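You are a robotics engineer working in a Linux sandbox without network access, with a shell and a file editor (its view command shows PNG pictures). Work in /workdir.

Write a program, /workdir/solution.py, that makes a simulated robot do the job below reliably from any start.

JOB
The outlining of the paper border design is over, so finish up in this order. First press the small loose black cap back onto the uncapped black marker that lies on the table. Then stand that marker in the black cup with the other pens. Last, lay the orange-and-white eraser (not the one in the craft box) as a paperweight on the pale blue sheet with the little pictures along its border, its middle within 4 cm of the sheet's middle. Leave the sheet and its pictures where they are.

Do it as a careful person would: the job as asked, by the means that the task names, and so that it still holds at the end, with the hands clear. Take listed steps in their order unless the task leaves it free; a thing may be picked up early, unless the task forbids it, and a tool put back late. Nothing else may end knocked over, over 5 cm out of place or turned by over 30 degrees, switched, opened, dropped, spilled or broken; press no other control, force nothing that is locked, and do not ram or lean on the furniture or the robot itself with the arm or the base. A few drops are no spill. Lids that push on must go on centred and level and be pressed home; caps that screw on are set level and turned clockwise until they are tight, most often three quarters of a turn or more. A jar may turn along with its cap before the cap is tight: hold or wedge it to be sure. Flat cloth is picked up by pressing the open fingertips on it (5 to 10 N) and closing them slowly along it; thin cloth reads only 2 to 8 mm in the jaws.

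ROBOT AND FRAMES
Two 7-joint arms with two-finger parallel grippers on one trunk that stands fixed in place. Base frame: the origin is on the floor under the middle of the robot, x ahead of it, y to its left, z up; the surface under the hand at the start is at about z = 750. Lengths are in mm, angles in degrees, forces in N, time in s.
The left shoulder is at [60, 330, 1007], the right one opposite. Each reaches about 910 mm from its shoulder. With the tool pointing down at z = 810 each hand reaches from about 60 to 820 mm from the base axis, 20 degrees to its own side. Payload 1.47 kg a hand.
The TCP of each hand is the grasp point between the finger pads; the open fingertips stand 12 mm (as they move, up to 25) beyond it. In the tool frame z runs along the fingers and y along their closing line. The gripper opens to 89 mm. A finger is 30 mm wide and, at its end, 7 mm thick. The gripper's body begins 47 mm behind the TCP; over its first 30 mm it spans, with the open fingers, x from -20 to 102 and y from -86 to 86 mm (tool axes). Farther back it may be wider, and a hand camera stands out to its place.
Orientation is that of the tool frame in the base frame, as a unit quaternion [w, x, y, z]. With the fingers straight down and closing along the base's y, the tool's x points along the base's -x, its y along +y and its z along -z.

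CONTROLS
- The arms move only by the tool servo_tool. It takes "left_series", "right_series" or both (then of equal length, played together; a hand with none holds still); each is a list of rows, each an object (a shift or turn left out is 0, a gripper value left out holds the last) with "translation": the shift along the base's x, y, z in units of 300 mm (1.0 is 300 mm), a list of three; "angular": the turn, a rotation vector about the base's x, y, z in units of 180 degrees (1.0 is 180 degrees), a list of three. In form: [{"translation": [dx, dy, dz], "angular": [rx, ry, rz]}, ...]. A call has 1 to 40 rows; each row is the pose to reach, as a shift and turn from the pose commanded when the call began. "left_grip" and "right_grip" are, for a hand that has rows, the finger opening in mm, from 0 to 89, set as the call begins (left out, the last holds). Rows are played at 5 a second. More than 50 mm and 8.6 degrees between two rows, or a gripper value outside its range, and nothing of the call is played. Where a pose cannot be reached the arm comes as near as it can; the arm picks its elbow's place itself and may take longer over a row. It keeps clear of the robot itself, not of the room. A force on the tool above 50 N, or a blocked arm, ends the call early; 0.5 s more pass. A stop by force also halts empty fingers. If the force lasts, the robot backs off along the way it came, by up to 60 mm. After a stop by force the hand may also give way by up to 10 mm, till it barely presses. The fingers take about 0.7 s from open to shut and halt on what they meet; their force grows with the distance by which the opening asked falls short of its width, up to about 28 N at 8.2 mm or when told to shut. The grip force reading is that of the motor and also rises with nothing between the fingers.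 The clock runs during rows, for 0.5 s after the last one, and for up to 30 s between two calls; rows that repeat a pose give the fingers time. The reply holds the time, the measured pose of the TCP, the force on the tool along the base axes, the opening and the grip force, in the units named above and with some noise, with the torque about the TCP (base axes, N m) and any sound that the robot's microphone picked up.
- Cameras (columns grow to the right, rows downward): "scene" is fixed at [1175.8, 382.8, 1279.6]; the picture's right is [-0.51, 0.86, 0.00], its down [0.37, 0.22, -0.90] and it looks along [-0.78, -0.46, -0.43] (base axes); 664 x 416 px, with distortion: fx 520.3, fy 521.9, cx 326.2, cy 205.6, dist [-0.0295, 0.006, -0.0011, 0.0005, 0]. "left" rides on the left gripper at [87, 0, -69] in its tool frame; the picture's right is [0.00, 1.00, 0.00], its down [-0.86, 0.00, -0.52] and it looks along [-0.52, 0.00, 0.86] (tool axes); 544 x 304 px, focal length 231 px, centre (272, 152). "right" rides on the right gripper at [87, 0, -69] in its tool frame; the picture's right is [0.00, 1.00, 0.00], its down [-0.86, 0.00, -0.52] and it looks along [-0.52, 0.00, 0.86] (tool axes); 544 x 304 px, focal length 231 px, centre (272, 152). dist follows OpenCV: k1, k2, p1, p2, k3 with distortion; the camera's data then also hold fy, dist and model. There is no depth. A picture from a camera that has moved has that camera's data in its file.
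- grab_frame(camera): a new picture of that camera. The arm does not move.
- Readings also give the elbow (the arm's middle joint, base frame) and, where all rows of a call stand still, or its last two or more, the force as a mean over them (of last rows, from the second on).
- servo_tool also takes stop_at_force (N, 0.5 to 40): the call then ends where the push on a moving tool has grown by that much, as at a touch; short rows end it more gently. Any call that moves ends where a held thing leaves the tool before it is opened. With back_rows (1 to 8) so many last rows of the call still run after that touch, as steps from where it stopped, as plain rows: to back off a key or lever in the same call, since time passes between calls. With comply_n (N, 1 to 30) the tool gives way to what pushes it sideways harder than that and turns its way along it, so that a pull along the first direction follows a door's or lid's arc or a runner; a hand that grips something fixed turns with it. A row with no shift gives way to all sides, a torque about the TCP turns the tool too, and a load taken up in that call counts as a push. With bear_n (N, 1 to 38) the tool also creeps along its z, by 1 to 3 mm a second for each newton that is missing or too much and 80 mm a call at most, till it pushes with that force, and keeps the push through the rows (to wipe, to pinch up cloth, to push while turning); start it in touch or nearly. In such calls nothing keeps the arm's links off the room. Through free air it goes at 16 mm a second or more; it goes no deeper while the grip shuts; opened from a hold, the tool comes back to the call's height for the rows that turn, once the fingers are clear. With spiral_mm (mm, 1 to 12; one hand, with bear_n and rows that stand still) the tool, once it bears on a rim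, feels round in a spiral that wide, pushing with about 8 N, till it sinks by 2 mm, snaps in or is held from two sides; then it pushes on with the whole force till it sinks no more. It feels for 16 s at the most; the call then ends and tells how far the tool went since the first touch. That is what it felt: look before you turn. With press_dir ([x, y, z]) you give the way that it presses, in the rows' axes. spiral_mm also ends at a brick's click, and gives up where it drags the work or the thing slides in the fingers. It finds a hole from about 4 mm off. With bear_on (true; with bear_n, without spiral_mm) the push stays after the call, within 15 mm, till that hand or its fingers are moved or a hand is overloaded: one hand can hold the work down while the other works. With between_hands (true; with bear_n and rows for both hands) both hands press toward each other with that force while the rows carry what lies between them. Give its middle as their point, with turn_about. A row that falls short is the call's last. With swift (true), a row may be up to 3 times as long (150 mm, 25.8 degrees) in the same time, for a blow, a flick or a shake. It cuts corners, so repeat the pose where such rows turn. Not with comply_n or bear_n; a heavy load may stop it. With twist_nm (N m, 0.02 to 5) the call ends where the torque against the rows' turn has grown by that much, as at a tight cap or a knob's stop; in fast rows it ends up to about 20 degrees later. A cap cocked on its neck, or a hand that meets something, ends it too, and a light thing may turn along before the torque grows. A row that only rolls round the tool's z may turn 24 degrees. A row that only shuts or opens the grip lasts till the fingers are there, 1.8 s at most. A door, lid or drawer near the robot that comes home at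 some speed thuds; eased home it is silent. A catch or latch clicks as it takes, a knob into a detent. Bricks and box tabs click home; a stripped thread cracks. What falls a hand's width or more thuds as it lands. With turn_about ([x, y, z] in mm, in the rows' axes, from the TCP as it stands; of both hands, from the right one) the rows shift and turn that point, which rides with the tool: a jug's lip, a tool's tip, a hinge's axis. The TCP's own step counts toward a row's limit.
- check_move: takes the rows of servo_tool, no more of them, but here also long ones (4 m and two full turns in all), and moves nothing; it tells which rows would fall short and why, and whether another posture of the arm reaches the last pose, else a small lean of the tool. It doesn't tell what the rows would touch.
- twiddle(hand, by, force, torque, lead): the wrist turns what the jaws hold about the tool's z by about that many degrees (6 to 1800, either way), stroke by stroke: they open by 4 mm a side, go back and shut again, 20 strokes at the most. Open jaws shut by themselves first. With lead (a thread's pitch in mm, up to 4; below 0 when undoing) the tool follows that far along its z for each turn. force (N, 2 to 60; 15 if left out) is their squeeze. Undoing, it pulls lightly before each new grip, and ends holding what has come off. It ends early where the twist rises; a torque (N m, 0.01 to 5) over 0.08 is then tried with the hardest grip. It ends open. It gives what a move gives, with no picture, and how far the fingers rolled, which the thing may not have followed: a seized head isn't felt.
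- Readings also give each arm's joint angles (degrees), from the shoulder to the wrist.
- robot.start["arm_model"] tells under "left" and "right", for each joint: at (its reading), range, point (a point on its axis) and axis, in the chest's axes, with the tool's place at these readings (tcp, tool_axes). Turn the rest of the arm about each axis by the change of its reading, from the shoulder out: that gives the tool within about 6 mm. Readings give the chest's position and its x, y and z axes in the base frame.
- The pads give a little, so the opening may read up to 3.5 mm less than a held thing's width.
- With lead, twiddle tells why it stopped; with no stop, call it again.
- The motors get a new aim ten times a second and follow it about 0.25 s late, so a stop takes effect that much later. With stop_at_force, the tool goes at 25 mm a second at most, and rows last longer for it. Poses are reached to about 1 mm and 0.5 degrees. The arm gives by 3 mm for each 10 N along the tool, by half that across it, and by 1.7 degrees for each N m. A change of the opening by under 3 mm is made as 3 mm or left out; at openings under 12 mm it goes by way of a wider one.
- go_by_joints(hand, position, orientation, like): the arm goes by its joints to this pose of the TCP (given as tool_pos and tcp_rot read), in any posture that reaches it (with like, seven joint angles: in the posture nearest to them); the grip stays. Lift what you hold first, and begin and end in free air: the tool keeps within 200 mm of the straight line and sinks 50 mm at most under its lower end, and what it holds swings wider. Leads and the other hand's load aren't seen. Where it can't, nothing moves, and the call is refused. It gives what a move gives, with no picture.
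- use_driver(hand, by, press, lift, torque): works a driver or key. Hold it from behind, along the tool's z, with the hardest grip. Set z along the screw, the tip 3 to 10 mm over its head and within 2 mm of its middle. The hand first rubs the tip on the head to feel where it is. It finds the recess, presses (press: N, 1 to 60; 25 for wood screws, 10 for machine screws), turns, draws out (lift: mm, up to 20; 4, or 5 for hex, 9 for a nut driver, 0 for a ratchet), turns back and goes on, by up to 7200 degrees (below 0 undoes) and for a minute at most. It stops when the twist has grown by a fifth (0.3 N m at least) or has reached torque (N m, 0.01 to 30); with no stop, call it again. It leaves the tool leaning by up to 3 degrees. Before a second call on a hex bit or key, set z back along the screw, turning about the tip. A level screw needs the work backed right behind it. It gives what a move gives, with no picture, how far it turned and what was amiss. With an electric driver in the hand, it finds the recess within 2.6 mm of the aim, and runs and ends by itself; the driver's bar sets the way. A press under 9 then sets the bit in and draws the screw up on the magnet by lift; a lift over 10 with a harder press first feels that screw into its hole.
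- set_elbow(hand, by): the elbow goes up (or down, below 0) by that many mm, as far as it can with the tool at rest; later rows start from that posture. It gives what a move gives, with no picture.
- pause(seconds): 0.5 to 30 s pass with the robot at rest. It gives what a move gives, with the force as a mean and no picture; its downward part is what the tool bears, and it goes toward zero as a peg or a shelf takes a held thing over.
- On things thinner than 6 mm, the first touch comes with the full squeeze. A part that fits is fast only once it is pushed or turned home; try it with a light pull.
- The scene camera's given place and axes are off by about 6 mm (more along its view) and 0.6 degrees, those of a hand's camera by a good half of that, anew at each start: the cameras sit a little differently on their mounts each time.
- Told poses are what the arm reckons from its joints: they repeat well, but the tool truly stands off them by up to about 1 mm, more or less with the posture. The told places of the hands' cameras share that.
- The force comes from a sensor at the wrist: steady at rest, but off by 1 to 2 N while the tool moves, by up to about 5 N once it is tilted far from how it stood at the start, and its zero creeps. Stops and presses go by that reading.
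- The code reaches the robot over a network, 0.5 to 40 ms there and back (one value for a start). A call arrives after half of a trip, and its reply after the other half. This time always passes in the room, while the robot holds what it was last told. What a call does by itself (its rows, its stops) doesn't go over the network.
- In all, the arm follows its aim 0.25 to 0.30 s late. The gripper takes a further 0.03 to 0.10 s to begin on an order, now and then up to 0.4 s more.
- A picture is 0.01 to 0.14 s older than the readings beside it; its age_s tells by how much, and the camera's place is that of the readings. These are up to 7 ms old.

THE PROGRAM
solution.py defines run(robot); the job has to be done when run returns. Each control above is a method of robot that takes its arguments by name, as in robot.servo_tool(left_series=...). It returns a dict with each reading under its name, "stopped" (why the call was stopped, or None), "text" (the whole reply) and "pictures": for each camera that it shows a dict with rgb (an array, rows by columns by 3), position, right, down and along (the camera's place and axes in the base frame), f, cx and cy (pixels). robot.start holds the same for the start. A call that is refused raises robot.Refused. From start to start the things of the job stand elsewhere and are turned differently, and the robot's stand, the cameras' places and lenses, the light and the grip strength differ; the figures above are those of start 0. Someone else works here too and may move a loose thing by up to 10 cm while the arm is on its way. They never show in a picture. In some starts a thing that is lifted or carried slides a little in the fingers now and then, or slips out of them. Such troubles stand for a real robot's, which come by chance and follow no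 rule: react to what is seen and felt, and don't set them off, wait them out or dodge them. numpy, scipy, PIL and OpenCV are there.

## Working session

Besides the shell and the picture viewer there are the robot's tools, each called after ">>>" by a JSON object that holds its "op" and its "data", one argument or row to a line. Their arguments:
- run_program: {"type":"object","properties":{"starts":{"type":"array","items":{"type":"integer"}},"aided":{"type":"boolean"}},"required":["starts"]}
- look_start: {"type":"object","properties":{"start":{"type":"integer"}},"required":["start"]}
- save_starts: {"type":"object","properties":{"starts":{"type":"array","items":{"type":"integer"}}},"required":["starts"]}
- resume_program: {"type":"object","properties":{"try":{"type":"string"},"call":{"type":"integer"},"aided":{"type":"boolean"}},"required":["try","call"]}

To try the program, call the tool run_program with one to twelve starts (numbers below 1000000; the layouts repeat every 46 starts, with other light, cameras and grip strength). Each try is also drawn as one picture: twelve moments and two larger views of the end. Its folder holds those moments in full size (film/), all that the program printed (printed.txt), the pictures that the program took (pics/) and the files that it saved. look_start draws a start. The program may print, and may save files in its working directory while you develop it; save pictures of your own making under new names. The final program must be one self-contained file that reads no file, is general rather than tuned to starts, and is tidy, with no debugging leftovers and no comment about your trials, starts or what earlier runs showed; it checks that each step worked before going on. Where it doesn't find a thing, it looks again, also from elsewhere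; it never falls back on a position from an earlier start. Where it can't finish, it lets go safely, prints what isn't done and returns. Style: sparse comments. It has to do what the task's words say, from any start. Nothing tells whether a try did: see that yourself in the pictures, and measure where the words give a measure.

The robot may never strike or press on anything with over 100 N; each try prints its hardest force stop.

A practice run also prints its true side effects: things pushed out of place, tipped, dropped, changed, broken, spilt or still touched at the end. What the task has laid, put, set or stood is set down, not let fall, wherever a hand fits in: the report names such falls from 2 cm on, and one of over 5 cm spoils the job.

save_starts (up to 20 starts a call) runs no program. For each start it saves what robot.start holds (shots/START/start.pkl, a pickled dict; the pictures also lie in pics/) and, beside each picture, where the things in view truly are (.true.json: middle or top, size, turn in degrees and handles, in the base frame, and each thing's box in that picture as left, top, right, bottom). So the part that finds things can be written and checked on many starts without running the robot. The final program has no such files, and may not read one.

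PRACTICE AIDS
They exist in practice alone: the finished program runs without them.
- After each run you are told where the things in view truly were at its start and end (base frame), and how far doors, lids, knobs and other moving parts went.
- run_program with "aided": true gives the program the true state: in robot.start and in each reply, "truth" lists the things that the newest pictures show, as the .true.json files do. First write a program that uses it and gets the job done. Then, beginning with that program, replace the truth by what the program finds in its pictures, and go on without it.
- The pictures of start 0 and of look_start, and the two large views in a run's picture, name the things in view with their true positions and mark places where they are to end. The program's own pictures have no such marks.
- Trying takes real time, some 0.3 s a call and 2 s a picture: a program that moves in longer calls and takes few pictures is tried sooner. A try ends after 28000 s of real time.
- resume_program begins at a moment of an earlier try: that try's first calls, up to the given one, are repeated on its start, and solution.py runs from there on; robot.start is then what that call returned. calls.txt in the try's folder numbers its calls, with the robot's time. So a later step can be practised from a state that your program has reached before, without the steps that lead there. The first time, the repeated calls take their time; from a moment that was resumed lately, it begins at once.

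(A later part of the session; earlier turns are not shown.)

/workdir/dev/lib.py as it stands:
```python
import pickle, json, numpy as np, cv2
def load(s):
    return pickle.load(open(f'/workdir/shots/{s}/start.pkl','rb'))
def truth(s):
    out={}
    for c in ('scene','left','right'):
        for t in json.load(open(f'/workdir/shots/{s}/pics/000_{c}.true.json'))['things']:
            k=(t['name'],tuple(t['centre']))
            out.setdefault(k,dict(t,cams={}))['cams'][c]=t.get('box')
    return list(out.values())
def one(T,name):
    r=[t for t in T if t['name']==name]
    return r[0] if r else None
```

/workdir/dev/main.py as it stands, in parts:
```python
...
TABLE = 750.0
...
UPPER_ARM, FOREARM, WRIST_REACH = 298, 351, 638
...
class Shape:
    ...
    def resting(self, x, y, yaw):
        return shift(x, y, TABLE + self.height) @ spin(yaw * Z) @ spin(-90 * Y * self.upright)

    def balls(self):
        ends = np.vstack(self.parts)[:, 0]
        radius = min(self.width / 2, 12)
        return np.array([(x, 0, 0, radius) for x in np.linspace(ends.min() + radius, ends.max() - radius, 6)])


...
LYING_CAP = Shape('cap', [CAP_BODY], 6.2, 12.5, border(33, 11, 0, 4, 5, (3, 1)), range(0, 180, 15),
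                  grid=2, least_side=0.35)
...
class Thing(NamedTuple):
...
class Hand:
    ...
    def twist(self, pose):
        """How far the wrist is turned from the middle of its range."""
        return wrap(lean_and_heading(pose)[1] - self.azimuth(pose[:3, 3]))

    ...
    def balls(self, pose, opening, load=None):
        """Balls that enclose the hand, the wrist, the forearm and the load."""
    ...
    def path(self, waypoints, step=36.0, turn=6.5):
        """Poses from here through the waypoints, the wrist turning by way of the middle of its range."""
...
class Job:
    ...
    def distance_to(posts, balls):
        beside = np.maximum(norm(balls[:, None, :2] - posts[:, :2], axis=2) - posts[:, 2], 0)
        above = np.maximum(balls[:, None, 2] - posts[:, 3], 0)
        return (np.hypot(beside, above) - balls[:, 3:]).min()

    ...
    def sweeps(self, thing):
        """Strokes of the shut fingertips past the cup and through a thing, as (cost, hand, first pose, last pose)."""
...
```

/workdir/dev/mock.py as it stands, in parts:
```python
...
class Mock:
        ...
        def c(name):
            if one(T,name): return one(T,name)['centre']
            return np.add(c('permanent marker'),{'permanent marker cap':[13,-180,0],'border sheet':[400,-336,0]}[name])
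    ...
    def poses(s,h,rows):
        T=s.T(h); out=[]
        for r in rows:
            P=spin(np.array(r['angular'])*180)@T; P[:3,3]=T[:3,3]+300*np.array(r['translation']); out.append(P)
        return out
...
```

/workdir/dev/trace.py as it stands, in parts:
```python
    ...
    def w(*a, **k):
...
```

```bash
cd /workdir && sed -n 520,1000p dev/main.py
```

```text
    @property
    def force(self):
        readings = self.link.readings
        return np.array(readings.get(self.side + '_mean force', readings[self.side + '_wrist_force']))

    @property
    def held(self):
        return Thing(self.load.shape, self.pose @ self.load.pose)

    def calibrate(self, picture):
        """Corrects the camera's place from where it sees the hand's own open fingers."""
        if self.load or self.opening < 60:
            return
        view = View(picture, self.mount)
        view.open = view.without(linkage(self.opening), np.eye(4))
        result = fit([view], fingers(self.opening), np.eye(4), np.array([5, 5, 5, 0, 0, 0]), reaches=(12, 8, 5, 3, 2))
        if result.match > max(self.mount_match, 0.3):
            self.mount, self.mount_match = inv(result.pose) @ self.mount, result.match

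    def azimuth(self, place):
        return bearing(place[:2] - self.shoulder[:2])

    def twist(self, pose):
        """How far the wrist is turned from the middle of its range."""
        return wrap(lean_and_heading(pose)[1] - self.azimuth(pose[:3, 3]))

    def forearm(self, pose):
        """The wrist's place and the forearm's direction, with the elbow on top."""
        flange, behind = pose[:3, 3] - 247 * pose[:3, 2], self.shoulder
        for _ in range(3):
            outward = flange - behind - ((flange - behind) @ pose[:3, 2]) * pose[:3, 2]
            wrist = flange - 76 * outward / norm(outward)
            out = wrist - self.shoulder
            length, level = norm(out), norm(out[:2])
            corner = np.arccos(min(1, (FOREARM ** 2 + length ** 2 - UPPER_ARM ** 2) / (2 * FOREARM * length)))
            slope = np.arctan2(out[2], level) - corner - np.radians(13)
            direction = np.array([*out[:2] * np.cos(slope) / level, np.sin(slope)])
            behind = wrist - direction * level / max(np.cos(slope), 0.1)
        return wrist, direction

    def stretch(self, pose):
        """The wrist's distance from the shoulder, and how far the tool points below the line of the forearm."""
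        wrist, direction = self.forearm(pose)
        below = (direction * direction[2] - Z) / norm(direction[:2])
        return norm(wrist - self.shoulder), np.degrees(np.arcsin(np.clip(pose[:3, 2] @ below, -1, 1)))

    def balls(self, pose, opening, load=None):
        """Balls that enclose the hand, the wrist, the forearm and the load."""
        hand, (wrist, direction) = gripper_balls(opening), self.forearm(pose)
        outer = self.sign * np.cross(direction, pose[:3, 2])
        outer /= norm(outer) + 1e-9
        groups = [np.column_stack([carry(pose, hand[:, :3]), hand[:, 3]]),
                  [(*wrist - back * direction + aside * outer, radius) for back, aside, radius in ARM_BALLS]]
        if load:
            thing = load.shape.balls()
            groups.append(np.column_stack([carry(pose @ load.pose, thing[:, :3]), thing[:, 3]]))
        return np.vstack(groups)

    def path(self, waypoints, step=36.0, turn=6.5):
        """Poses from here through the waypoints, the wrist turning by way of the middle of its range."""
        poses, start = [], self.pose
        joint = self.joints[6] * self.sign
        twist = joint + wrap(self.twist(start) - joint)
        for goal in waypoints:
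            (lean, heading), (new_lean, new_heading) = lean_and_heading(start), lean_and_heading(goal)
            wanted = self.twist(goal) - twist + self.azimuth(goal[:3, 3]) - self.azimuth(start[:3, 3])
            swing = wrap(new_heading - heading)
            if abs(swing) > 20:
                swing = wanted + wrap(swing - wanted)
            count = max(apart(start, goal)[0] / step, (abs(swing) + norm(new_lean - lean)) / turn)
            for t in np.linspace(0, 1, int(count) + 2)[1:]:
                t = (t + t * t * (3 - 2 * t)) / 2
                place = start[:3, 3] + t * (goal[:3, 3] - start[:3, 3])
                poses.append(shift(*place) @ spin(lean + t * (new_lean - lean)) @ tool(heading + t * swing))
            start, twist = goal, self.twist(goal)
        return poses

    @staticmethod
    def rows(origin, poses):
        rows, last = [], np.zeros(3)
        for pose in poses:
            turn = turn_of(pose @ inv(origin))
            if norm(turn - last) > 180:  # keep counting past a half turn
                turn *= 1 - 360 / norm(turn)
            rows.append({'translation': ((pose[:3, 3] - origin[:3, 3]) / 300).tolist(), 'angular': (turn / 180).tolist()})
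            last = turn
        return rows

    def reaches(self, poses):
        some = poses[::-(len(poses) // 30 + 2)][::-1]
        try:
            reply = self.link.robot.check_move(**{self.side + '_series': self.rows(self.pose, some)})
        except self.link.robot.Refused:
            return False
        return 'every row is in reach' in reply['text']

    def follow(self, poses, grip=None, **options):
        """Plays the poses; tells whether the move was stopped."""
        origin = self.pose
        if grip is not None:
            options[self.side + '_grip'] = float(grip)
        for i in range(0, len(poses), 40):
            chunk = poses[i:i + 40]
            if self.link.servo(**{self.side + '_series': self.rows(origin, chunk)}, **options):
                return True
            origin = chunk[-1]
        return False

    def go(self, *waypoints, grip=None):
        poses = self.path(waypoints, *((26, 5) if self.load else ()))
        if self.follow(poses + poses[-1:], grip) or not close(self.pose, poses[-1], 6, 4):
            raise Setback('the arm did not get where it was sent')

    def centre_elbow(self):
        """Brings an elbow that has drifted aside back into the arm's plane, so that no joint winds up."""
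        link, (_, lean, roll, *others) = self.link, self.joints
        if abs(roll) < 18:
            return
        like = [-self.sign * self.azimuth(self.forearm(self.pose)[0]), lean * np.cos(np.radians(roll)), 0, *others]
        with suppress(link.robot.Refused):
            link.note(link.robot.go_by_joints(hand=self.side, position=link.readings[self.side + '_tool_pos'],
                                              orientation=link.readings[self.side + '_tcp_rot'],
                                              like=[float(angle) for angle in like]))

    def feel(self, *waypoints, force=3.0, step=5.0):
        """Moves until a touch; tells whether there was one."""
        return self.follow(self.path(waypoints, step, 2), stop_at_force=force)

    def nudge(self, offset):
        self.follow([shift(*offset) @ self.pose] * 3)

    def set_jaws(self, opening):
        if opening > 0:
            self.load = None
        self.follow([self.pose] * 4, opening)


class Grasp(NamedTuple):
    cost: float
    pose: np.ndarray
    width: float
    ready: bool  # whether the thing is then held as the next step needs it

    @property
    def opening(self):
        return min(self.width + 22, 89)

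    @property
    def hover(self):
        return shift(z=10) @ self.pose @ shift(z=-55)


def grasps(hand, thing):
    """Ways to take a thing from the table."""
    shape, yaw = thing.shape, bearing(thing.pose[:3, 0])
    if shape is STANDING_CAP:
        for turn, tilt in product(range(-150, 151, 30), (0, 12, 25, -12, -25, 42, 56, -38)):
            pose = shift(*thing.place + 5 * Z) @ tool(hand.azimuth(thing.place) + turn, tilt) @ shift(z=-14.6)
            yield Grasp(abs(tilt) / 12, pose, shape.width, abs(tilt) < 30)
        return
    tilts, steep = (0, 15, 22, 30, 38, 46, 54, -15, -30), (30, 45, 59, -38)
    if shape is LYING_CAP:
        ready = [(180, 55, 0)]
        others = list(product((0, 180), tilts + steep, (0, -8)))
    elif shape is ERASER:
        ready = [*product((0, 180), tilts, (0, -20, 20)), *product((90, -90), tilts, [0])]
        others = []
    else:
        ready = list(product([0], (0, 12, 24), (12, 4)))
        stations = [0, -25, 25, -45, -59] + [45, 63] * (shape is CAPPED)
        others = [(turn, tilt, -x if turn else x) for turn, tilt, x in product((0, 180), (0, -20, *steep), stations)]
    for turn, tilt, along in ready + others:
        width = 62 if abs(turn) == 90 else shape.width
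        height = shape.height - (2.5 if shape is ERASER else 0.8)
        pose = (shift(*thing.place) @ tool(yaw + turn) @ shift(along) @ spin(tilt * Y)
                @ shift(*-pad_middle(tilt, height, width)))
        cost = abs(tilt) / 15 + abs(along - 12 * (shape.name == 'marker')) / 20 + 2 * (width > 30)
        yield Grasp(cost, pose, width, (turn, tilt, along) in ready)


# ---------------------------------------------------------------- the job

class Job:
    CELLS = box(np.arange(150, 950, 5), np.arange(-400, 600, 5), [TABLE])

    def __init__(self, robot):
        self.link = Link(robot)
        self.left, self.right = self.link.hands
        self.known = {}  # where things on the table were last seen
        self.bare_table = np.zeros(len(self.CELLS), bool)
        self.failures = []  # poses at which something went wrong
        self.snapped = False
        self.todo = ['cap the marker', 'stand the marker in the cup', 'lay the eraser on the sheet']

    def other(self, hand):
        return self.left if hand is self.right else self.right

    # ---- looking

    def view_of(self, hand, picture):
        hand.calibrate(picture)
        view = View(picture, hand.pose @ hand.mount)
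        for each in self.link.hands:
            if each is hand or apart(each.pose, hand.pose)[0] < 200:
                view.open = view.without(fingers(each.opening) + linkage(each.opening), each.pose)
        self.bare_table |= view.at(view.wood * view.open, self.CELLS) > 0.9
        return view

    def look(self, hand):
        return self.view_of(hand, self.link.robot.grab_frame(camera=hand.side)['pictures'][hand.side])

    def spot(self, view, name):
        """What the view shows of one of the job's things, the likeliest first."""
        whole = view.open
        if name != 'cup' and 'cup' in self.known:
            self.recheck_cup(view)
            view.open = view.without([CUP_WITH_PENS], self.known['cup'].pose, 0)
        for hand in self.link.hands:
            if hand.load:
                view.open = view.without(hand.held.shape.parts, hand.held.pose, 5)
        found = detect(view, SHAPES[name], self.known.get(name))
        view.open = whole
        return found

    def recheck_cup(self, view):
        result = fit_resting(view, self.known['cup'])
        if result.seen > 0.8 and result.match < 0.3:
            self.known['cup'] = (detect(view, [CUP]) or [self.known['cup']])[0]

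    def survey(self):
        views = [self.view_of(hand, self.link.readings['pictures'][hand.side]) for hand in self.link.hands]
        for name in SHAPES:
            for view in views if name == 'marker' else views[::-1]:
                found = self.spot(view, name)
                if found:
                    self.known[name] = found[0]
                    break

    def look_at(self, hand, target, distance, turn=0):
        """A picture of a place on the table, from the handiest side or from one `turn` round."""
        options = []
        for aside, tilt, extra in product((0, 35, -35, 70, -70), (10, 22, 34, 46), (0, 60, 130)):
            pose = tool(hand.azimuth(target) + turn + aside, tilt)
            pose = shift(*target - carry(pose @ hand.mount, (distance + extra) * Z)) @ pose
            cost = self.strain(hand, [pose], 89, hand.load) + abs(aside) / 50 + tilt / 30 + extra / 60
            options.append((cost + 4 * self.hidden(carry(pose, hand.mount[:3, 3]), target), pose))
        for cost, pose in sorted(options, key=lambda option: option[0])[:6]:
            if cost < np.inf and self.travel(hand, pose, None if hand.load else 89):
                return self.look(hand)
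        return None

    def locate(self, hand, name):
        """Finds a thing and sees it from close by."""
        def search(place, distance, turn):
            view = self.look_at(hand, place, distance, turn) or self.look_at(self.other(hand), place, distance, turn)
            return self.spot(view, name) if view else []

        def leads(turn):
            last = self.known[name].place if name in self.known else np.array([500, 0, TABLE])
            yield last
            for spot in sorted(box((340, 560, 760), (-130, 130, 380), [TABLE]), key=lambda spot: norm(spot - last)):
                yield from (thing.place for thing in search(spot, 380, turn)[:3])

        for turn in (0, -75, 75):
            checked = []
            for lead in leads(turn):
                if any(norm(lead - place) < 25 for place in checked):
                    continue
                checked.append(lead)
                for aside in (turn, turn + 70):
                    found = search(lead, 330 if name in ('cup', 'sheet') else 240, aside)
                    if found and norm(found[0].place - lead) < NEARBY:
                        self.known[name] = found[0]
                        return found[0]
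        raise Stuck(f'the {name} is nowhere to be seen')

    # ---- keeping clear

    def posts(self, spare=None):
        """Upright obstacles as (x, y, radius, top)."""
        posts = [(550, 100, 600, PEN_TOPS)]
        if 'cup' in self.known:
            x, y, _ = self.known['cup'].place
            posts = [(x, y, radius, TABLE + top) for radius, top in CUP_STEPS]
        loads = [hand.load.shape.name for hand in self.link.hands if hand.load]
        for name in {'marker', 'cap', 'eraser'} & set(self.known) - {spare, *loads}:
            thing = self.known[name]
            posts += [(*carry(thing.pose, ball[:3])[:2], ball[3] - 3, TABLE + 2 * thing.shape.height - 3)
                      for ball in thing.shape.balls()]
        return np.array(posts, float)

    @staticmethod
    def distance_to(posts, balls):
        beside = np.maximum(norm(balls[:, None, :2] - posts[:, :2], axis=2) - posts[:, 2], 0)
        above = np.maximum(balls[:, None, 2] - posts[:, 3], 0)
        return (np.hypot(beside, above) - balls[:, 3:]).min()

    def hidden(self, eye, target):
        """Whether the cup or its pens stand in a line of sight."""
        if 'cup' not in self.known or norm(target - self.known['cup'].place) < 30:
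            return False
        line = np.linspace([*eye, 0], [*target, 0], 20)
        return self.distance_to(self.posts()[:len(CUP_STEPS)], line) < 15

    def clearance(self, hand, pose, opening, load, posts):
        balls = hand.balls(pose, opening, load)
        column = np.array([[*self.other(hand).shoulder[:2], 110, 1400]])
        return min(self.distance_to(np.vstack([posts, column]), balls),
                   (balls[6:23, 2] - balls[6:23, 3]).min() - TABLE - 8)

    def strain(self, hand, poses, opening, load=None, spare=None):
        """How awkward these poses are for the arm; infinite if they are out of reach or too tight."""
        reach, bend = 0, 90
        for length, angle in map(hand.stretch, poses):
            reach, bend = max(reach, length), min(bend, angle)
            if reach > WRIST_REACH or bend < 3:  # near zero the wrist could turn over
                return np.inf
        twist = abs(hand.twist(poses[0]))
        if twist > 162:
            return np.inf
        posts = self.posts(spare)
        gap = min(self.clearance(hand, pose, opening, load, posts) for pose in poses)
        if gap < 3:
            return np.inf
        across = -hand.sign * hand.forearm(poses[0])[0][1]
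        return (max(0, reach - 600) / 25 + max(0, 25 - gap) ** 2 / 60 + max(0, 16 - bend) / 4 + (twist / 100) ** 2
                + max(0, across - 80) / 60)

    def distrust(self, pose, distance=15):
        return 3 * sum(close(pose, failure, distance, 10) for failure in self.failures)

    def room_gauge(self, hand, opening):
        """A function that tells how much room the hand would have in a pose."""
        other, posts = self.other(hand), self.posts()
        others = other.balls(other.pose, other.opening, other.load)

        def room(pose):
            balls = hand.balls(pose, opening, hand.load)
            height = (balls[:, 2] - balls[:, 3]).min() - TABLE
            return min(self.distance_to(posts, balls), gap_between(balls, others), height - 10)

        return room

    def routes(self, hand, goal, opening, margin):
        """Ways to the goal that keep clear of things, the lowest first."""
        start, room = hand.pose, self.room_gauge(hand, opening)
        least, least_bend = min(margin, room(start) - 3, room(goal) - 3), min(0, hand.stretch(start)[1] - 3)

        def passable(poses):
            for pose in poses[2::3] + poses[1::3] + poses[::3]:
                reach, bend = hand.stretch(pose)
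                if reach > WRIST_REACH + 5 or bend < least_bend or room(pose) < least:
                    return False
            return True

        def exits(pose, level):
            turned = spin(hand.azimuth(pose[:3, 3]) * Z)
            offsets = carry(turned, box((0, -50, -120, 50), (0, -70, 70), [level - pose[2, 3]]))
            return [(norm(offset[:2]), shift(*offset) @ pose) for offset in offsets
                    if passable([shift(*step) @ pose for step in np.linspace(0, offset, int(norm(offset) / 15) + 2)])]

        if room(goal) < 0:
            return
        if passable(hand.path([goal], 18, 5)):
            yield [goal]
        for level in max(start[2, 3], goal[2, 3]) + np.array([0, 40, 80, 130, 190, 260]):
            pairs = sorted(product(exits(start, level), exits(goal, level)), key=lambda pair: pair[0][0] + pair[1][0])
            for (_, first), (_, last) in pairs[:25]:
                via = [pose for pose in (first, last) if not close(pose, start, 1, 1) and not close(pose, goal, 1, 1)]
                if via and passable(hand.path(via + [goal], 18, 5)):
                    yield via + [goal]
                    break

    def travel(self, hand, goal, opening=None, then=(), alone=True):
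        """Goes to the goal if there is a clear way, and `then` could be reached from there."""
        if alone:
            self.make_way(hand, [goal, *then])
        if apart(hand.pose, goal)[0] > 100 and self.room_gauge(hand, hand.opening)(hand.pose) > 30:
            hand.centre_elbow()
        early = opening if opening is not None and self.room_gauge(hand, opening)(hand.pose) > 12 else None
        width = hand.opening if early is None else early
        routes = (islice(self.routes(hand, goal, width, margin), 3) for margin in (25, 4))
        for waypoints in chain.from_iterable(routes):
            if hand.reaches(hand.path(waypoints + list(then))):
                hand.go(*waypoints, grip=early)
                if opening != early:
                    hand.set_jaws(opening)
                return True
        return False

    def make_way(self, hand, poses):
        """Takes the other hand out of the way of these poses."""
        other = self.other(hand)
        needed = np.vstack([hand.balls(pose, 60, hand.load) for pose in poses])
        if gap_between(needed, other.balls(other.pose, other.opening, other.load)) < 60:
            self.park(other, needed)

    def park(self, hand, needed=None):
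        """Takes the hand out to its own side; a load stays low and over the table."""
        options = []
        for x, y, z in product((350, 430), range(-200, 481, 60), (870, 950, 1030) if hand.load else (1030, 1100)):
            place = np.array([x, hand.sign * y, z], float)
            pose = shift(*place) @ tool(hand.azimuth(place))
            cost = self.strain(hand, [pose], hand.opening, hand.load) + apart(hand.pose, pose)[0] / 200
            if needed is not None:
                cost += max(0, 90 - gap_between(needed, hand.balls(pose, hand.opening, hand.load))) / 8
            if hand.load:
                cost += max(0, 130 - self.table_room(place)) / 40 + (z - 870) / 80
            else:
                cost += max(0, 400 - y) / 50
            options.append((cost, pose))
        for cost, pose in sorted(options, key=lambda option: option[0])[:4]:
            if cost < np.inf and self.travel(hand, pose, alone=False):
                return

    def table_room(self, places):
        """Distance from each place to the nearest part of the table that is not bare."""
        room = 5 * cv2.distanceTransform(self.bare_table.reshape(160, 200).astype(np.uint8), cv2.DIST_L2, 5)
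        return View.sample(room, (np.asarray(places)[..., 1::-1] - [-400, 150]) / 5)

    # ---- picking up and putting down

    def choose_grasps(self, hand, thing, extra_cost):
        options = []
        for grasp in grasps(hand, thing):
            poses = [grasp.pose, grasp.hover, shift(z=LIFT) @ grasp.pose]
            cost = grasp.cost + self.strain(hand, poses, grasp.opening, spare=thing.shape.name)
            if cost < np.inf:
                cost += self.distrust(grasp.pose)
                options.append(grasp._replace(cost=cost + extra_cost(hand, thing, grasp)))
        return sorted((grasp for grasp in options if grasp.cost < np.inf), key=lambda grasp: grasp.cost)

    def pick(self, hand, name, extra_cost):
        """Takes a thing from where it was last seen; tells whether there was a way to."""
        thing = self.known[name]
        for _ in range(5):
            for grasp in self.choose_grasps(hand, thing, extra_cost)[:8]:
                if self.travel(hand, grasp.hover, grasp.opening, [grasp.pose]):
                    break
                self.failures += [grasp.pose] * 3
            else:
                return False
            view = self.look(hand)
            found = [each for each in self.spot(view, name) if norm(each.place - thing.place) < NEARBY]
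            again = fit_resting(view, thing)
            if again.match > 0.72 and close(again.pose, thing.pose, 8, 8):
                found = [each for each in found if norm(each.place - thing.place) < 15] + [Thing(thing.shape, again.pose)]
            if not found:
                self.failures.append(grasp.pose)
                raise Setback(f'the {name} is not where it was')
            before, thing = thing, found[0]
            self.known[name] = thing
            if thing.shape is before.shape and close(thing.pose, before.pose, 8, 8):
                self.take(hand, thing, grasp._replace(pose=thing.pose @ inv(before.pose) @ grasp.pose))
                return True
        raise Setback(f'the {name} does not stay in one place')

    def take(self, hand, thing, grasp):
        name = thing.shape.name
        hand.go(grasp.hover)
        blocked = hand.feel(shift(z=8) @ grasp.pose, force=4)
        if not blocked:
            advance = (finger_end(grasp.width) - finger_end(grasp.opening)) * -grasp.pose[2, 2]
            touched = hand.feel(shift(z=0 if thing.shape.upright else -7 - advance) @ grasp.pose, step=1.5)
            blocked = touched and hand.pose[2, 3] > grasp.pose[2, 3] + 2.5
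            if not blocked and not thing.shape.upright:
                hand.nudge((advance + (1.2 if thing.shape is ERASER else 0.5)) * Z)
        if not blocked:
            seen = fit_resting(self.look(hand), thing)
            if seen.match > 0.35 and close(seen.pose, thing.pose, 5, 8):
                hand.set_jaws(0)
                if abs(hand.opening - grasp.width) < 3.5:
                    hand.load = Thing(thing.shape, inv(hand.pose) @ thing.pose)
                    hand.go(shift(z=LIFT) @ hand.pose)
                    return
                hand.set_jaws(grasp.opening)
        self.failures.append(grasp.pose)
        hand.go(shift(z=10) @ hand.pose, grasp.hover)
        raise Setback(f'the fingers did not get round the {name}')

    def placements(self, hand, load, goals, margin=np.inf):
```

```bash
cd /workdir && sed -n 1000,1460p dev/main.py; cat dev/t9.py
```

```text
    def placements(self, hand, load, goals, margin=np.inf):
        """The (cost, hand pose) pairs that would set the load down at the goals, best first."""
        options, best = [], np.inf
        relative = [spin(roll * X) @ inv(load.pose) for roll in (0, 180)]
        opening = 18 + np.ptp(carry(load.pose, np.vstack(load.shape.parts))[:, 1])
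        for cost, goal in sorted(goals, key=lambda goal: goal[0]):
            if cost > best + margin:
                break
            pose = min((goal @ each for each in relative), key=lambda pose: pose[2, 2] > 0)
            if norm(pose[:3, 3] - 247 * pose[:3, 2] - hand.shoulder) < WRIST_REACH + 76:
                cost += self.strain(hand, [pose, shift(z=LIFT) @ pose], opening, spare=load.shape.name)
                options.append((cost, pose))
                best = min(best, cost)
        return sorted((option for option in options if option[0] < np.inf), key=lambda option: option[0])

    def put_down(self, hand, goals, load=None):
        """Sets the load down; with `load` given, the table turns it in the jaws until it lies like that."""
        load = load or hand.load
        for _, pose in self.placements(hand, load, goals)[:12]:
            ends = load.shape.balls()[[0, -1], :3]
            sag = max(carry(pose @ load.pose, ends) - carry(pose @ hand.load.pose, ends), key=lambda end: end[2])
            first, second = (shift(*sag * [a, a, b] + 10 * Z) @ pose for a, b in ((1.4, 1), (0.4, 0.7)))
            if not self.travel(hand, shift(z=LIFT - 10) @ first, then=[pose]):
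                continue
            if hand.feel(first) and hand.pose[2, 3] > first[2, 3] + 10 + sag[2]:
                hand.go(shift(z=LIFT - 10) @ first)
                continue
            if sag[2] > 5:
                hand.feel(second, shift(z=3) @ pose, force=15)
            hand.feel(shift(z=-8) @ pose, force=2.5, step=1.5)
            self.known[load.shape.name] = Thing(load.shape, pose @ load.pose)
            hand.set_jaws(min(hand.opening + 18, 89))
            hand.go(shift(z=LIFT) @ hand.pose)
            return
        raise Setback(f'there is no way to set the {load.shape.name} down')

    def free_places(self, shape):
        """Poses for a thing on open parts of the table, with their costs."""
        spots, posts, places = box(range(320, 561, 40), range(-120, 321, 40), [TABLE]), self.posts(shape.name), []
        room = np.minimum(self.table_room(spots), [self.distance_to(posts, np.append(s, 0)[None]) - 40 for s in spots])
        costs = np.maximum(130 - room, 0) / 20 + norm(spots - [420, 80, TABLE], axis=1) / 150 + 100 * (room < 25)
        for _ in range(5):
            i = costs.argmin()
            places += [(costs[i], shape.resting(*spots[i, :2], yaw)) for yaw in range(0, 360, 30) if costs[i] < 100]
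            costs[norm(spots - spots[i], axis=1) < 90] = 100
        return places

    def fetch(self, name, users, goals=None):
        """One of the hands takes a thing as the next step needs it, first moving it to a better place if need be."""
        shape, costs = self.known[name].shape, {}

        def cost_of_placing(hand, thing, grasp, places):
            load = Thing(thing.shape, inv(grasp.pose) @ thing.pose)
            key = hand, id(places), tuple(load.pose.round(1).flat)
            if key not in costs:
                costs[key] = min((cost for cost, _ in self.placements(hand, load, places, 0)), default=np.inf)
            return costs[key]

        def cost_of_use(hand, thing, grasp):
            return np.inf if not grasp.ready else cost_of_placing(hand, thing, grasp, goals) if goals else 0

        def cost_of_moving(hand, thing, grasp):
            return cost_of_placing(hand, thing, grasp, handy)

        def ranked(hands, thing, extra_cost):
            best = [(self.choose_grasps(hand, thing, extra_cost)[:1], hand) for hand in hands]
            return sorted(((grasp[0].cost, hand) for grasp, hand in best if grasp), key=lambda option: option[0])

        for _, hand in ranked(users, self.known[name], cost_of_use):
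            if self.pick(hand, name, cost_of_use):
                return hand
        handy = [(cost + use, pose) for cost, pose in self.free_places(shape)
                 for use, _ in ranked(users, Thing(shape, pose), cost_of_use)[:1]]
        movers = [hand for _, hand in ranked(self.link.hands, self.known[name], cost_of_moving)]
        for hand in sorted(movers, key=lambda hand: hand.load is not None):
            self.let_go(hand)
            if self.pick(hand, name, cost_of_moving):
                self.put_down(hand, handy)
                raise Setback(f'the {name} had to be moved to a better place first')
        self.sweep(name)
        raise Setback(f'the {name} had to be pushed away from the cup first')

    def sweeps(self, thing):
        """Strokes of the shut fingertips past the cup and through a thing, as (cost, hand, first pose, last pose)."""
        outward = bearing(thing.place - self.known['cup'].place)
        tips, body = np.vstack(fingers(0)), carry(thing.pose, np.vstack(thing.shape.parts))
        for course, lean, aside, turn in product((90, -90, 60, -60), (20, 30, 40), (0, 35, -35, 65, -65), (0, 180, 90, -90)):
            ahead, across = spin((outward + course) * Z)[:3, :2].T
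            pose = spin(lean * spin((outward + aside) * Z)[:3, 1]) @ tool(outward + course + turn)
            low = carry(pose, tips)
            low = low[low[:, 2] < low[:, 2].min() + 12]
            toe = low[low[:, 2] < low[:, 2].min() + 6].mean(0)
            run_up = ((low - toe) @ ahead).max() - ((body - thing.place) @ ahead).min() + 10
            for out in (0, 6, 12):
                middle = thing.place - toe - np.sign(course) * out * across
                middle[2] = TABLE - low[:, 2].min()
                first, last = (shift(*middle + s * ahead) @ pose for s in (-run_up, 100 - run_up))
                cost = out / 2 + lean / 20 + 2 * (turn % 180 == 0) + ramp(self.table_room(thing.place + 100 * ahead), 90, 0) * 8
                poses = [first, shift(z=LIFT) @ first, *np.linspace(first, last, 8)[1:], shift(z=LIFT) @ last]
                for hand in self.link.hands:
                    strain = self.strain(hand, poses, 0, spare=thing.shape.name)
                    if strain < np.inf:
                        yield cost + strain + self.distrust(first) + 3 * bool(hand.load), hand, first, last

    def sweep(self, name):
        for _, hand, first, last in sorted(self.sweeps(self.known[name]), key=lambda option: option[0])[:8]:
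            self.failures.append(first)
            self.let_go(hand)
            if self.travel(hand, shift(z=LIFT) @ first, 0, [first, last]):
                if not hand.feel(shift(z=8) @ first, force=4):
                    hand.feel(shift(z=-7) @ first, step=1.5)
                    hand.nudge(1.5 * Z)
                    hand.feel(shift(z=hand.pose[2, 3] - last[2, 3]) @ last, force=5)
                hand.go(shift(z=LIFT) @ hand.pose)
                return
        raise Setback(f'there is no way to take the {name}')

    def let_go(self, hand):
        """Sets down on the table whatever the hand holds."""
        if not hand.load:
            return
        load, pads = hand.load, (finger_end(11) - 5) * Z
        if load.shape.name == 'marker':
            pinch = carry(inv(load.pose), pads)[0]
            load = Thing(load.shape, shift(*pads) @ tool(180 * (load.pose[0, 0] < 0)) @ shift(-pinch))
        self.put_down(hand, self.free_places(load.shape), load)

    # ---- capping

    HANGING = shift(-8, 0, finger_end(12)) @ spin(65 * Y) @ shift(15 - DOME)  # the marker, held by its cap

    @staticmethod
    def facing(marker, x):
        """The right hand's pose on the marker's axis, pointing at it, with its fingertips at x."""
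        return marker @ shift(x) @ spin(90 * X) @ spin(-90 * Y) @ shift(z=-finger_end(0))

    def cap_ahead(self, marker, gap):
        """The right hand's pose that brings the cap's mouth this far before the marker's tip."""
        return marker @ shift(TIP + gap - MOUTH) @ spin(90 * X) @ inv(self.right.load.pose)

    def capping_strain(self, marker):
        """How awkward it is for the two arms to work on the marker in this pose."""
        left, right = self.left, self.right
        holding, regrasp = marker @ inv(left.load.pose), marker @ spin(90 * X) @ inv(self.HANGING)
        poses = [self.facing(marker, TIP + 35), self.facing(marker, DOME - 10), regrasp, shift(z=60) @ regrasp]
        if right.load:
            poses += [self.cap_ahead(marker, gap) for gap in (-27, 30)]
        if min(gap_between(left.balls(holding, 11), right.balls(pose, 34)) for pose in poses[:3] + poses[4:]) < 0:
            return np.inf
        return self.strain(left, [holding], 35, left.load) + self.strain(right, poses, 35)

    def meeting_places(self):
        """Poses for the marker, tip up and to the right, at which both hands have room and a plain background."""
        left, right, options = self.left, self.right, []
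        for x, y, z, heading, tilt in product((330, 400), range(0, 241, 60), (920, 970, 1020), (-115, -95), (60, 72)):
            marker = shift(x, y, z) @ tool(heading, tilt) @ shift(-TIP)
            holding, watching = marker @ inv(left.load.pose), self.facing(marker, TIP + 35)
            cost = self.capping_strain(marker)
            if cost == np.inf:
                continue
            for hand, pose, stations in ((left, holding, (45, 80)), (right, watching, (-60, 60))):
                eye = carry(pose, hand.mount[:3, 3])
                for point in carry(marker, box(stations, [0], [0])):
                    behind = eye + (point - eye) * (TABLE - eye[2]) / min(point[2] - eye[2], -1)
                    cost += 2 * ramp(self.table_room(behind), 45, 10) + 2 * self.hidden(point, behind)
            cost += norm([x - 360, y - 60, 2 * (z - 890)]) / 150 + abs(heading + 95) / 30 + self.distrust(marker, 90)
            options.append((cost, marker))
        return [marker for _, marker in sorted(options, key=lambda option: option[0])]

    def meet(self):
        left, right = self.left, self.right
        for hand in self.link.hands:
            if hand.load:
                hand.load = Thing(hand.load.shape, squared(hand.load.pose))
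        for marker in self.meeting_places()[:6]:
            watching = self.facing(marker, TIP + 35)
            if (self.travel(right, watching @ shift(z=-50), None if right.load else 34)
                    and self.travel(left, marker @ inv(left.load.pose), alone=False)):
                return
        raise Setback('the hands find no place to meet')

    def measure_marker(self):
        """Both cameras find out how the left hand holds the marker, and whether it is capped."""
        left, right = self.left, self.right
        right.go(self.facing(left.held.pose, TIP + 35))
        views = [self.look(left), self.look(right)]
        if right.load:
            for view in views:
                view.open = view.without([CAP_BODY], right.held.pose, 6)
        pinch = inv(left.load.pose)[0, 3]
        pose = fit_held(views, left.held, pinch)
        if pose is None:
            self.failures.append(left.held.pose)
        drooping = left.load.pose @ shift(pinch) @ spin(60 * Y) @ shift(-pinch - 15)
        left.load = Thing(left.load.shape, drooping if pose is None else inv(left.pose) @ pose)
        if not -24 < left.load.pose[0, 3] < 0 or self.capping_strain(left.held.pose) == np.inf:
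            right.go(right.pose @ shift(z=-50))
            self.let_go(left)
            raise Setback('the marker has shifted too far in the fingers')
        return left.held.pose

    def line_up(self, marker):
        """Brings the cap's mouth right before the tip, as the left camera sees them."""
        left, right = self.left, self.right
        right.go(self.cap_ahead(marker, 25))
        for gap in (12, 6, 6, 6):
            right.go(self.cap_ahead(marker, gap))
            view = self.look(left)
            again = fit([view], BARE.parts, marker, np.array([3, 0.3, 0.3, 0, 0.3, 0.3]))
            if again.match < 0.45 or not close(again.pose, marker, 2.5, 2):
                raise Setback('the marker has slid in the fingers')
            cap = fit_held([view], right.held, 8)
            if cap is None:
                self.failures.append(marker)
                right.go(right.pose @ shift(z=-50))
                self.let_go(right)
                raise Setback('the cap cannot be made out in the hand')
            right.load = Thing(right.load.shape, squared(inv(right.pose) @ cap))
            if close(right.pose, self.cap_ahead(marker, 6), 1.0, 2.5):
                return

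    def push(self, direction, limit, stroke):
        """The right hand presses on in small steps, easing any side load, until the cap snaps home."""
        left, right = self.left, self.right
        right.nudge(0 * direction)
        rest, start = right.force, right.pose[:3, 3] - left.pose[:3, 3]
        self.link.sounds = ''
        for _ in range(45):
            load = right.force - rest
            pressure = -load @ direction
            gone = (right.pose[:3, 3] - left.pose[:3, 3] - start) @ direction
            if 'snap' in self.link.sounds or pressure > limit - 1 or gone > stroke:
                break
            aside = np.clip(0.35 * (load + pressure * direction), -0.8, 0.8)
            right.nudge(direction * min(3, (limit - pressure) / STIFFNESS) + aside)
        self.snapped = 'snap' in self.link.sounds
        self.ease(direction, rest)

    def ease(self, direction, rest):
        """Takes the load off between the hands without pulling."""
        for _ in range(6):
            pressure = (rest - self.right.force) @ direction
            if abs(pressure) < 1.5:
                return
            self.right.nudge(-direction * np.clip(0.6 * pressure / STIFFNESS, -10, 10))

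    def put_cap_on(self, marker):
        left, right = self.left, self.right
        inward = -marker[:3, 0]
        try:
            self.line_up(marker)
            self.push(inward, 22, 6 + TIP - SEAT - MOUTH + 3)
            depth = TIP - carry(inv(left.held.pose) @ right.held.pose, MOUTH * X)[0]
            if depth < 12:
                raise Setback('the cap does not go over the tip')
        except Setback:
            if apart(left.pose, right.pose)[0] < 130:
                right.go(shift(*-45 * inward) @ right.pose)
            raise
        right.set_jaws(34)
        left.load = Thing(CAPPED, left.load.pose)
        self.known.pop('cap', None)
        right.go(shift(*-35 * inward) @ right.pose)

    def press_home(self, marker):
        """Presses on the cap's top with the shut fingertips."""
        self.right.go(self.facing(marker, DOME + 30), grip=0)
        self.right.go(self.facing(marker, DOME + 20))
        self.push(-marker[:3, 0], 38, 34)
        self.right.go(self.facing(marker, DOME + 30), grip=34)

    def hand_over(self, marker):
        """The right hand takes the marker by its cap, if that stands a light pull."""
        left, right = self.left, self.right
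        outward = marker[:3, 0]
        grip = marker @ spin(90 * X) @ inv(self.HANGING)
        right.go(shift(*30 * outward) @ grip, grip, grip=34)
        right.nudge(0 * outward)
        rest = right.force
        right.set_jaws(0)
        if not 9.5 < right.opening < 15:
            right.set_jaws(34)
            right.go(shift(*45 * outward) @ grip)
            raise Setback('the fingers did not get round the cap')
        self.ease(-outward, rest)
        slack = right.force
        right.nudge(2.5 * outward)
        fast = (slack - right.force) @ outward > 1.2
        right.nudge(-2.5 * outward)
        if not fast:
            self.snapped = False
            right.set_jaws(34)
            right.go(shift(*45 * outward) @ grip)
            raise Setback('the cap is not fast')
        right.load = Thing(CAPPED, squared(inv(right.pose) @ left.held.pose))
        left.set_jaws(34)
        left.go(left.pose @ shift(z=-60))
        right.go(shift(z=60) @ right.pose)

    def cap_marker(self):
        """Ends with the capped marker hanging from the right hand."""
        left, right = self.left, self.right
        if not left.load:
            if self.locate(left, 'marker').shape is BARE:
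                self.snapped = False
            self.fetch('marker', [left])
        if left.load.shape is BARE and not right.load:
            self.locate(right, 'cap')
            self.fetch('cap', [right])
        self.meet()
        marker = self.measure_marker()
        if left.load.shape is BARE:
            self.put_cap_on(marker)
            marker = self.measure_marker()
        if not self.snapped:
            self.press_home(marker)
            marker = self.measure_marker()
        self.hand_over(marker)

    # ---- the cup

    def hanging(self, place, height, turn, lean):
        """The right hand's pose that has the marker's butt at this height over a place, its top leaning back."""
        marker = tool(self.right.azimuth(place) + turn, lean) @ spin(90 * Y) @ shift(67)
        return shift(*place[:2], height) @ marker @ inv(self.right.load.pose)

    def hang_over(self, place, by_camera=False):
        """Brings the marker's butt, or else the camera, above a place; gives the turn and the lean."""
        right, options = self.right, []
        for turn, lean in product(range(-60, 61, 20), (0, 6, 12, 18, 24)):
            pose = self.hanging(place, PEN_TOPS + 12, turn, lean)
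            if by_camera:
                pose = shift(*(place - carry(pose, right.mount[:3, 3]))[:2]) @ pose
            options.append((self.strain(right, [pose], 13) + abs(turn) / 100 + lean / 5, pose, turn, lean))
        for cost, pose, turn, lean in sorted(options, key=lambda option: option[0])[:5]:
            if cost < np.inf and self.travel(right, pose):
                return turn, lean
        raise Setback('the marker cannot be brought over the cup')

    def check_hanging(self):
        """Looks at the cup and at how the marker hangs; gives the view and whether the marker was made out."""
        right = self.right
        view = self.look(right)
        cups = self.spot(view, 'cup')
        if not cups:
            self.locate(right, 'cup')
            raise Setback('the cup is not where it was')
        self.known['cup'] = cups[0]
        pose = fit_held([view], right.held, DOME - 8, 0.5)
        if pose is not None:
            right.load = Thing(CAPPED, inv(right.pose) @ pose)
        return view, pose is not None

    def stand_in_cup(self):
        right = self.right
        for back in (60, 110, 160):
            cup = self.known['cup']
            self.hang_over(cup.place - back * spin(right.azimuth(cup.place) * Z)[:3, 0], by_camera=True)
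            if self.check_hanging()[1]:
                break
        self.hang_over(self.known['cup'].place, by_camera=True)
        view, _ = self.check_hanging()
        spot = free_spot(view, self.known['cup'])
        for dx, dy in ((0, 0), (5, 0), (0, 5), (-5, 0), (0, -5)):
            turn, lean = self.hang_over(spot + [dx, dy, 0])
            above, below = right.pose, self.hanging(spot + [dx, dy, 0], CUP_FLOOR, turn, lean / 3)
            if not right.feel(shift(z=18) @ below):
                right.feel(shift(z=-10) @ below, force=2.5, step=1.5)
            if right.pose[2, 3] < below[2, 3] + 20:
                right.set_jaws(22)
                self.known.pop('marker', None)
                right.go(shift(z=40) @ right.pose, shift(z=90) @ right.pose @ shift(z=-15))
                return
            right.go(above)
        raise Setback('the marker finds no room in the cup')

    def marker_in_cup(self):
        """Whether the table round the cup shows no marker or cap."""
        view = self.look_at(self.right, self.known['cup'].place, 330)
        for name in ('marker', 'cap'):
            for thing in self.spot(view, name)[:1] if view else []:
                near = self.look_at(self.right, thing.place, 240)
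                if near and self.spot(near, name):
                    self.known[name] = thing
                    return False
        return True

    def put_marker_away(self):
        if not (self.right.load and self.right.load.shape is CAPPED):
            self.cap_marker()
        self.todo = self.todo[-2:]
        self.stand_in_cup()
        if not self.marker_in_cup():
            raise Setback('the marker is not in the cup')
        self.todo = self.todo[-1:]

    # ---- the eraser

    def on_sheet(self):
        """Poses for the eraser at or near the sheet's middle."""
        middle = self.known['sheet'].place
        return [(norm(offset) ** 2 / 200, ERASER.resting(*(middle + offset)[:2], yaw))
                for offset in box(range(-24, 25, 8), range(-24, 25, 8), [0]) if norm(offset) < 30
                for yaw in range(0, 360, 15)]

    def lay_eraser(self):
        hand = next((hand for hand in self.link.hands if hand.load), None)
        if hand is None:
            sheet = self.locate(self.right, 'sheet')
            if norm((self.locate(self.right, 'eraser').place - sheet.place)[:2]) < 34:
                self.todo = []
                return
            hand = self.fetch('eraser', self.link.hands, self.on_sheet())
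        self.put_down(hand, self.on_sheet())

    # ---- all of it

    def work(self):
        self.survey()
        setbacks = Counter()
        while max(setbacks.values(), default=0) < 7 and setbacks.total() < 30:
            try:
                if 'cup' not in self.known:
                    self.locate(self.right, 'cup')
                if len(self.todo) > 1:
                    self.put_marker_away()
                elif self.todo:
                    self.lay_eraser()
                else:
                    return
            except Setback as setback:
                print(f'Trying again: {setback}.')
                setbacks[str(setback)] += 1
                if isinstance(setback, Slip):
                    shape = setback.thing.shape
                    self.known[shape.name] = Thing(shape, shape.resting(*setback.thing.place[:2], 0))
                elif setbacks[str(setback)] in (3, 5):
                    self.withdraw()
        raise Stuck('too many setbacks')

    def withdraw(self):
        for hand in self.link.hands:
            for step in (self.let_go, self.park):
                try:
                    step(hand)
                except Setback as setback:
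                    print(f'While withdrawing: {setback}.')


def run(robot):
    job = Job(robot)
    try:
        job.work()
    except Stuck as reason:
        print(f'Stopping: {reason}.')
    job.withdraw()
    print('Not done: ' + '; '.join(job.todo) + '.' if job.todo else 'Done.')
"""How much of the ring round the cup can be grasped from, or swept"""
import sys; sys.path.insert(0,'dev')
from mock import *
def f(a):
    n,shape=a[0],globals()[a[1]]; rng=np.random.default_rng(n)
    R=Mock(n,0,0,0); job=Job(R); job.known=dict(cup=R.w['cup']); c=R.w['cup'].place; out=[]; job.bare_table[:]=1
    while len(out)<16:
        d,an=rng.uniform(36,111),rng.uniform(0,6.3); t=Thing(shape,shape.resting(c[0]+d*np.cos(an),c[1]+d*np.sin(an),rng.uniform(0,360)))
        b=shape.balls(); near=(norm(carry(t.pose,b[:,:3])[:,:2]-c[:2],axis=1)-b[:,3]).min()
        if near<31: continue
        g=any(job.choose_grasps(h,t,lambda *a:0) for h in job.link.hands); t0=time.process_time()
        out.append((d,g,g or next(job.sweeps(t),None) is not None,time.process_time()-t0))
    return out
if __name__=='__main__':
    from multiprocessing import Pool
    with Pool(2) as p:
        for s in sys.argv[1:]:
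            r=np.array(sum(p.map(f,[(n,s) for n in range(0,46,6)]),[]))
            print(s,[f'{lo}:'+'/'.join(f'{r[(r[:,0]>=lo)&(r[:,0]<lo+12),k].mean():.2f}' for k in (1,2)) for lo in range(36,107,12)],r[:,3].max())
```

```bash
cd /workdir && cat > /tmp/t14.py <<'E'
import sys; sys.path.insert(0,'dev')
from mock import *
import collections
n=8; R=Mock(n,0,0,0); job=Job(R); job.known=dict(cup=R.w['cup']); c=R.w['cup'].place; job.bare_table[:]=1; job.bare_table[0]=0
print(c)
why=collections.Counter()
def strain(hand, poses, opening, load=None, spare=None):
    for length, angle in map(hand.stretch, poses):
        if length>WRIST_REACH: why['reach']+=1; return np.inf
        if angle<3: why['bend']+=1; return np.inf
    if abs(hand.twist(poses[0]))>162: why['twist']+=1; return np.inf
    posts=job.posts(spare)
    for k,p in enumerate(poses):
        b=hand.balls(p,opening)
        if (b[6:23,2]-b[6:23,3]).min()-TABLE-8<3: why['table']+=1; return np.inf
        d=[job.distance_to(posts,b[i:i+1]) for i in range(len(b))]
        if min(d)<3: why[f'ball{np.argmin(d)}@{"lift" if k in(1,9) else "low"}']+=1; return np.inf
    why['ok']+=1; return 0
job.strain=strain
for d in (45,52,59):
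  for an in (0,90,180,237):
    why.clear(); t=Thing(LYING_CAP,LYING_CAP.resting(c[0]+d*np.cos(np.radians(an)),c[1]+d*np.sin(np.radians(an)),an+90))
    list(job.sweeps(t)); print(d,an,why.most_common())
E
python3 /tmp/t14.py
```

```text
[567.   9. 795.]
45 0 [('reach', 1106), ('ball12@low', 33), ('ball11@low', 31), ('ball16@low', 30), ('ball10@low', 30), ('ball9@low', 28), ('ball8@low', 28), ('ball6@low', 24), ('twist', 24), ('ball7@low', 22), ('ball15@low', 20), ('ball4@low', 13), ('ball2@low', 10), ('ball0@low', 10), ('ball5@low', 9), ('ball1@low', 8), ('ball3@low', 8), ('table', 6)]
45 90 [('reach', 528), ('bend', 192), ('ball16@low', 98), ('ball8@low', 84), ('ball9@low', 67), ('ball12@low', 65), ('ball6@low', 64), ('ball15@low', 57), ('ball7@low', 50), ('ball10@low', 42), ('ball11@low', 39), ('twist', 39), ('ball2@low', 22), ('ball4@low', 19), ('ball0@low', 19), ('ball3@low', 18), ('ball1@low', 15), ('table', 12), ('ball5@low', 10)]
45 180 [('bend', 504), ('ball16@low', 120), ('ball9@low', 109), ('ball8@low', 109), ('ball12@low', 78), ('ball6@low', 73), ('ball7@low', 71), ('ball15@low', 64), ('twist', 60), ('ball10@low', 57), ('ball11@low', 55), ('ball2@low', 26), ('ball0@low', 23), ('ball4@low', 22), ('ball3@low', 21), ('ball1@low', 20), ('ball5@low', 16), ('table', 12)]
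45 237 [('bend', 314), ('reach', 266), ('ball16@low', 120), ('ball9@low', 97), ('ball8@low', 84), ('twist', 77), ('ball7@low', 70), ('ball15@low', 66), ('ball12@low', 60), ('ball6@low', 59), ('ball11@low', 59), ('ball10@low', 49), ('ball3@low', 21), ('ball1@low', 20), ('ball4@low', 19), ('ball0@low', 19), ('table', 15), ('ball2@low', 13), ('ball5@low', 12)]
52 0 [('reach', 1122), ('ball16@low', 37), ('ball12@low', 28), ('ball15@low', 26), ('ball10@low', 24), ('ball6@low', 24), ('ball11@low', 23), ('twist', 23), ('ball9@low', 22), ('ball7@low', 22), ('ball8@low', 21), ('ball2@low', 13), ('ball0@low', 13), ('ball1@low', 12), ('ball3@low', 10), ('ball4@low', 9), ('table', 6), ('ball5@low', 5)]
52 90 [('reach', 536), ('bend', 192), ('ball16@low', 120), ('ball6@low', 71), ('ball15@low', 68), ('ball8@low', 64), ('ball7@low', 54), ('ball9@low', 51), ('ball12@low', 48), ('ball10@low', 38), ('ball11@low', 37), ('twist', 37), ('ball2@low', 28), ('ball3@low', 24), ('ball0@low', 23), ('ball1@low', 16), ('ball4@low', 14), ('table', 12), ('ball5@low', 7)]
52 180 [('bend', 530), ('ball16@low', 151), ('ball9@low', 90), ('ball8@low', 90), ('ball6@low', 79), ('ball7@low', 77), ('ball15@low', 72), ('ball12@low', 62), ('twist', 60), ('ball11@low', 40), ('ball10@low', 39), ('ball2@low', 34), ('ball3@low', 29), ('ball0@low', 28), ('ball1@low', 25), ('ball4@low', 13), ('table', 12), ('ball5@low', 9)]
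52 237 [('bend', 304), ('reach', 268), ('ball16@low', 151), ('ball9@low', 81), ('ball7@low', 80), ('twist', 77), ('ball15@low', 77), ('ball8@low', 67), ('ball6@low', 63), ('ball12@low', 48), ('ball11@low', 47), ('ball10@low', 39), ('ball3@low', 31), ('ball0@low', 26), ('ball1@low', 23), ('ball2@low', 20), ('table', 15), ('ball4@low', 15), ('ball5@low', 8)]
59 0 [('reach', 1150), ('ball16@low', 38), ('ball15@low', 29), ('ball9@low', 28), ('ball8@low', 27), ('ball7@low', 23), ('ball6@low', 23), ('twist', 21), ('ball10@low', 16), ('ball11@low', 15), ('ball12@low', 12), ('ball0@low', 12), ('ball3@low', 11), ('ball1@low', 10), ('ball2@low', 10), ('table', 6), ('ball4@low', 5), ('ball5@low', 4)]
59 90 [('reach', 546), ('bend', 198), ('ball16@low', 132), ('ball15@low', 77), ('ball6@low', 76), ('ball8@low', 65), ('ball7@low', 58), ('ball9@low', 52), ('twist', 37), ('ball2@low', 35), ('ball10@low', 30), ('ball11@low', 27), ('ball3@low', 26), ('ball12@low', 18), ('ball0@low', 17), ('ball1@low', 12), ('table', 12), ('ok', 8), ('ball4@low', 8), ('ball5@low', 6)]
59 180 [('bend', 558), ('ball16@low', 165), ('ball8@low', 90), ('ball9@low', 89), ('ball7@low', 86), ('ball6@low', 86), ('ball15@low', 73), ('twist', 60), ('ball2@low', 38), ('ball3@low', 34), ('ball11@low', 31), ('ball10@low', 30), ('ball12@low', 26), ('ball0@low', 22), ('ball1@low', 21), ('table', 12), ('ok', 8), ('ball4@low', 6), ('ball5@low', 5)]
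59 237 [('bend', 300), ('reach', 270), ('ball16@low', 164), ('ball7@low', 90), ('ball15@low', 84), ('ball9@low', 83), ('twist', 77), ('ball8@low', 68), ('ball6@low', 68), ('ball3@low', 38), ('ball11@low', 36), ('ball10@low', 32), ('ball2@low', 32), ('ball0@low', 22), ('ball12@low', 20), ('ball1@low', 19), ('table', 15), ('ball4@low', 9), ('ok', 8), ('ball5@low', 5)]
```

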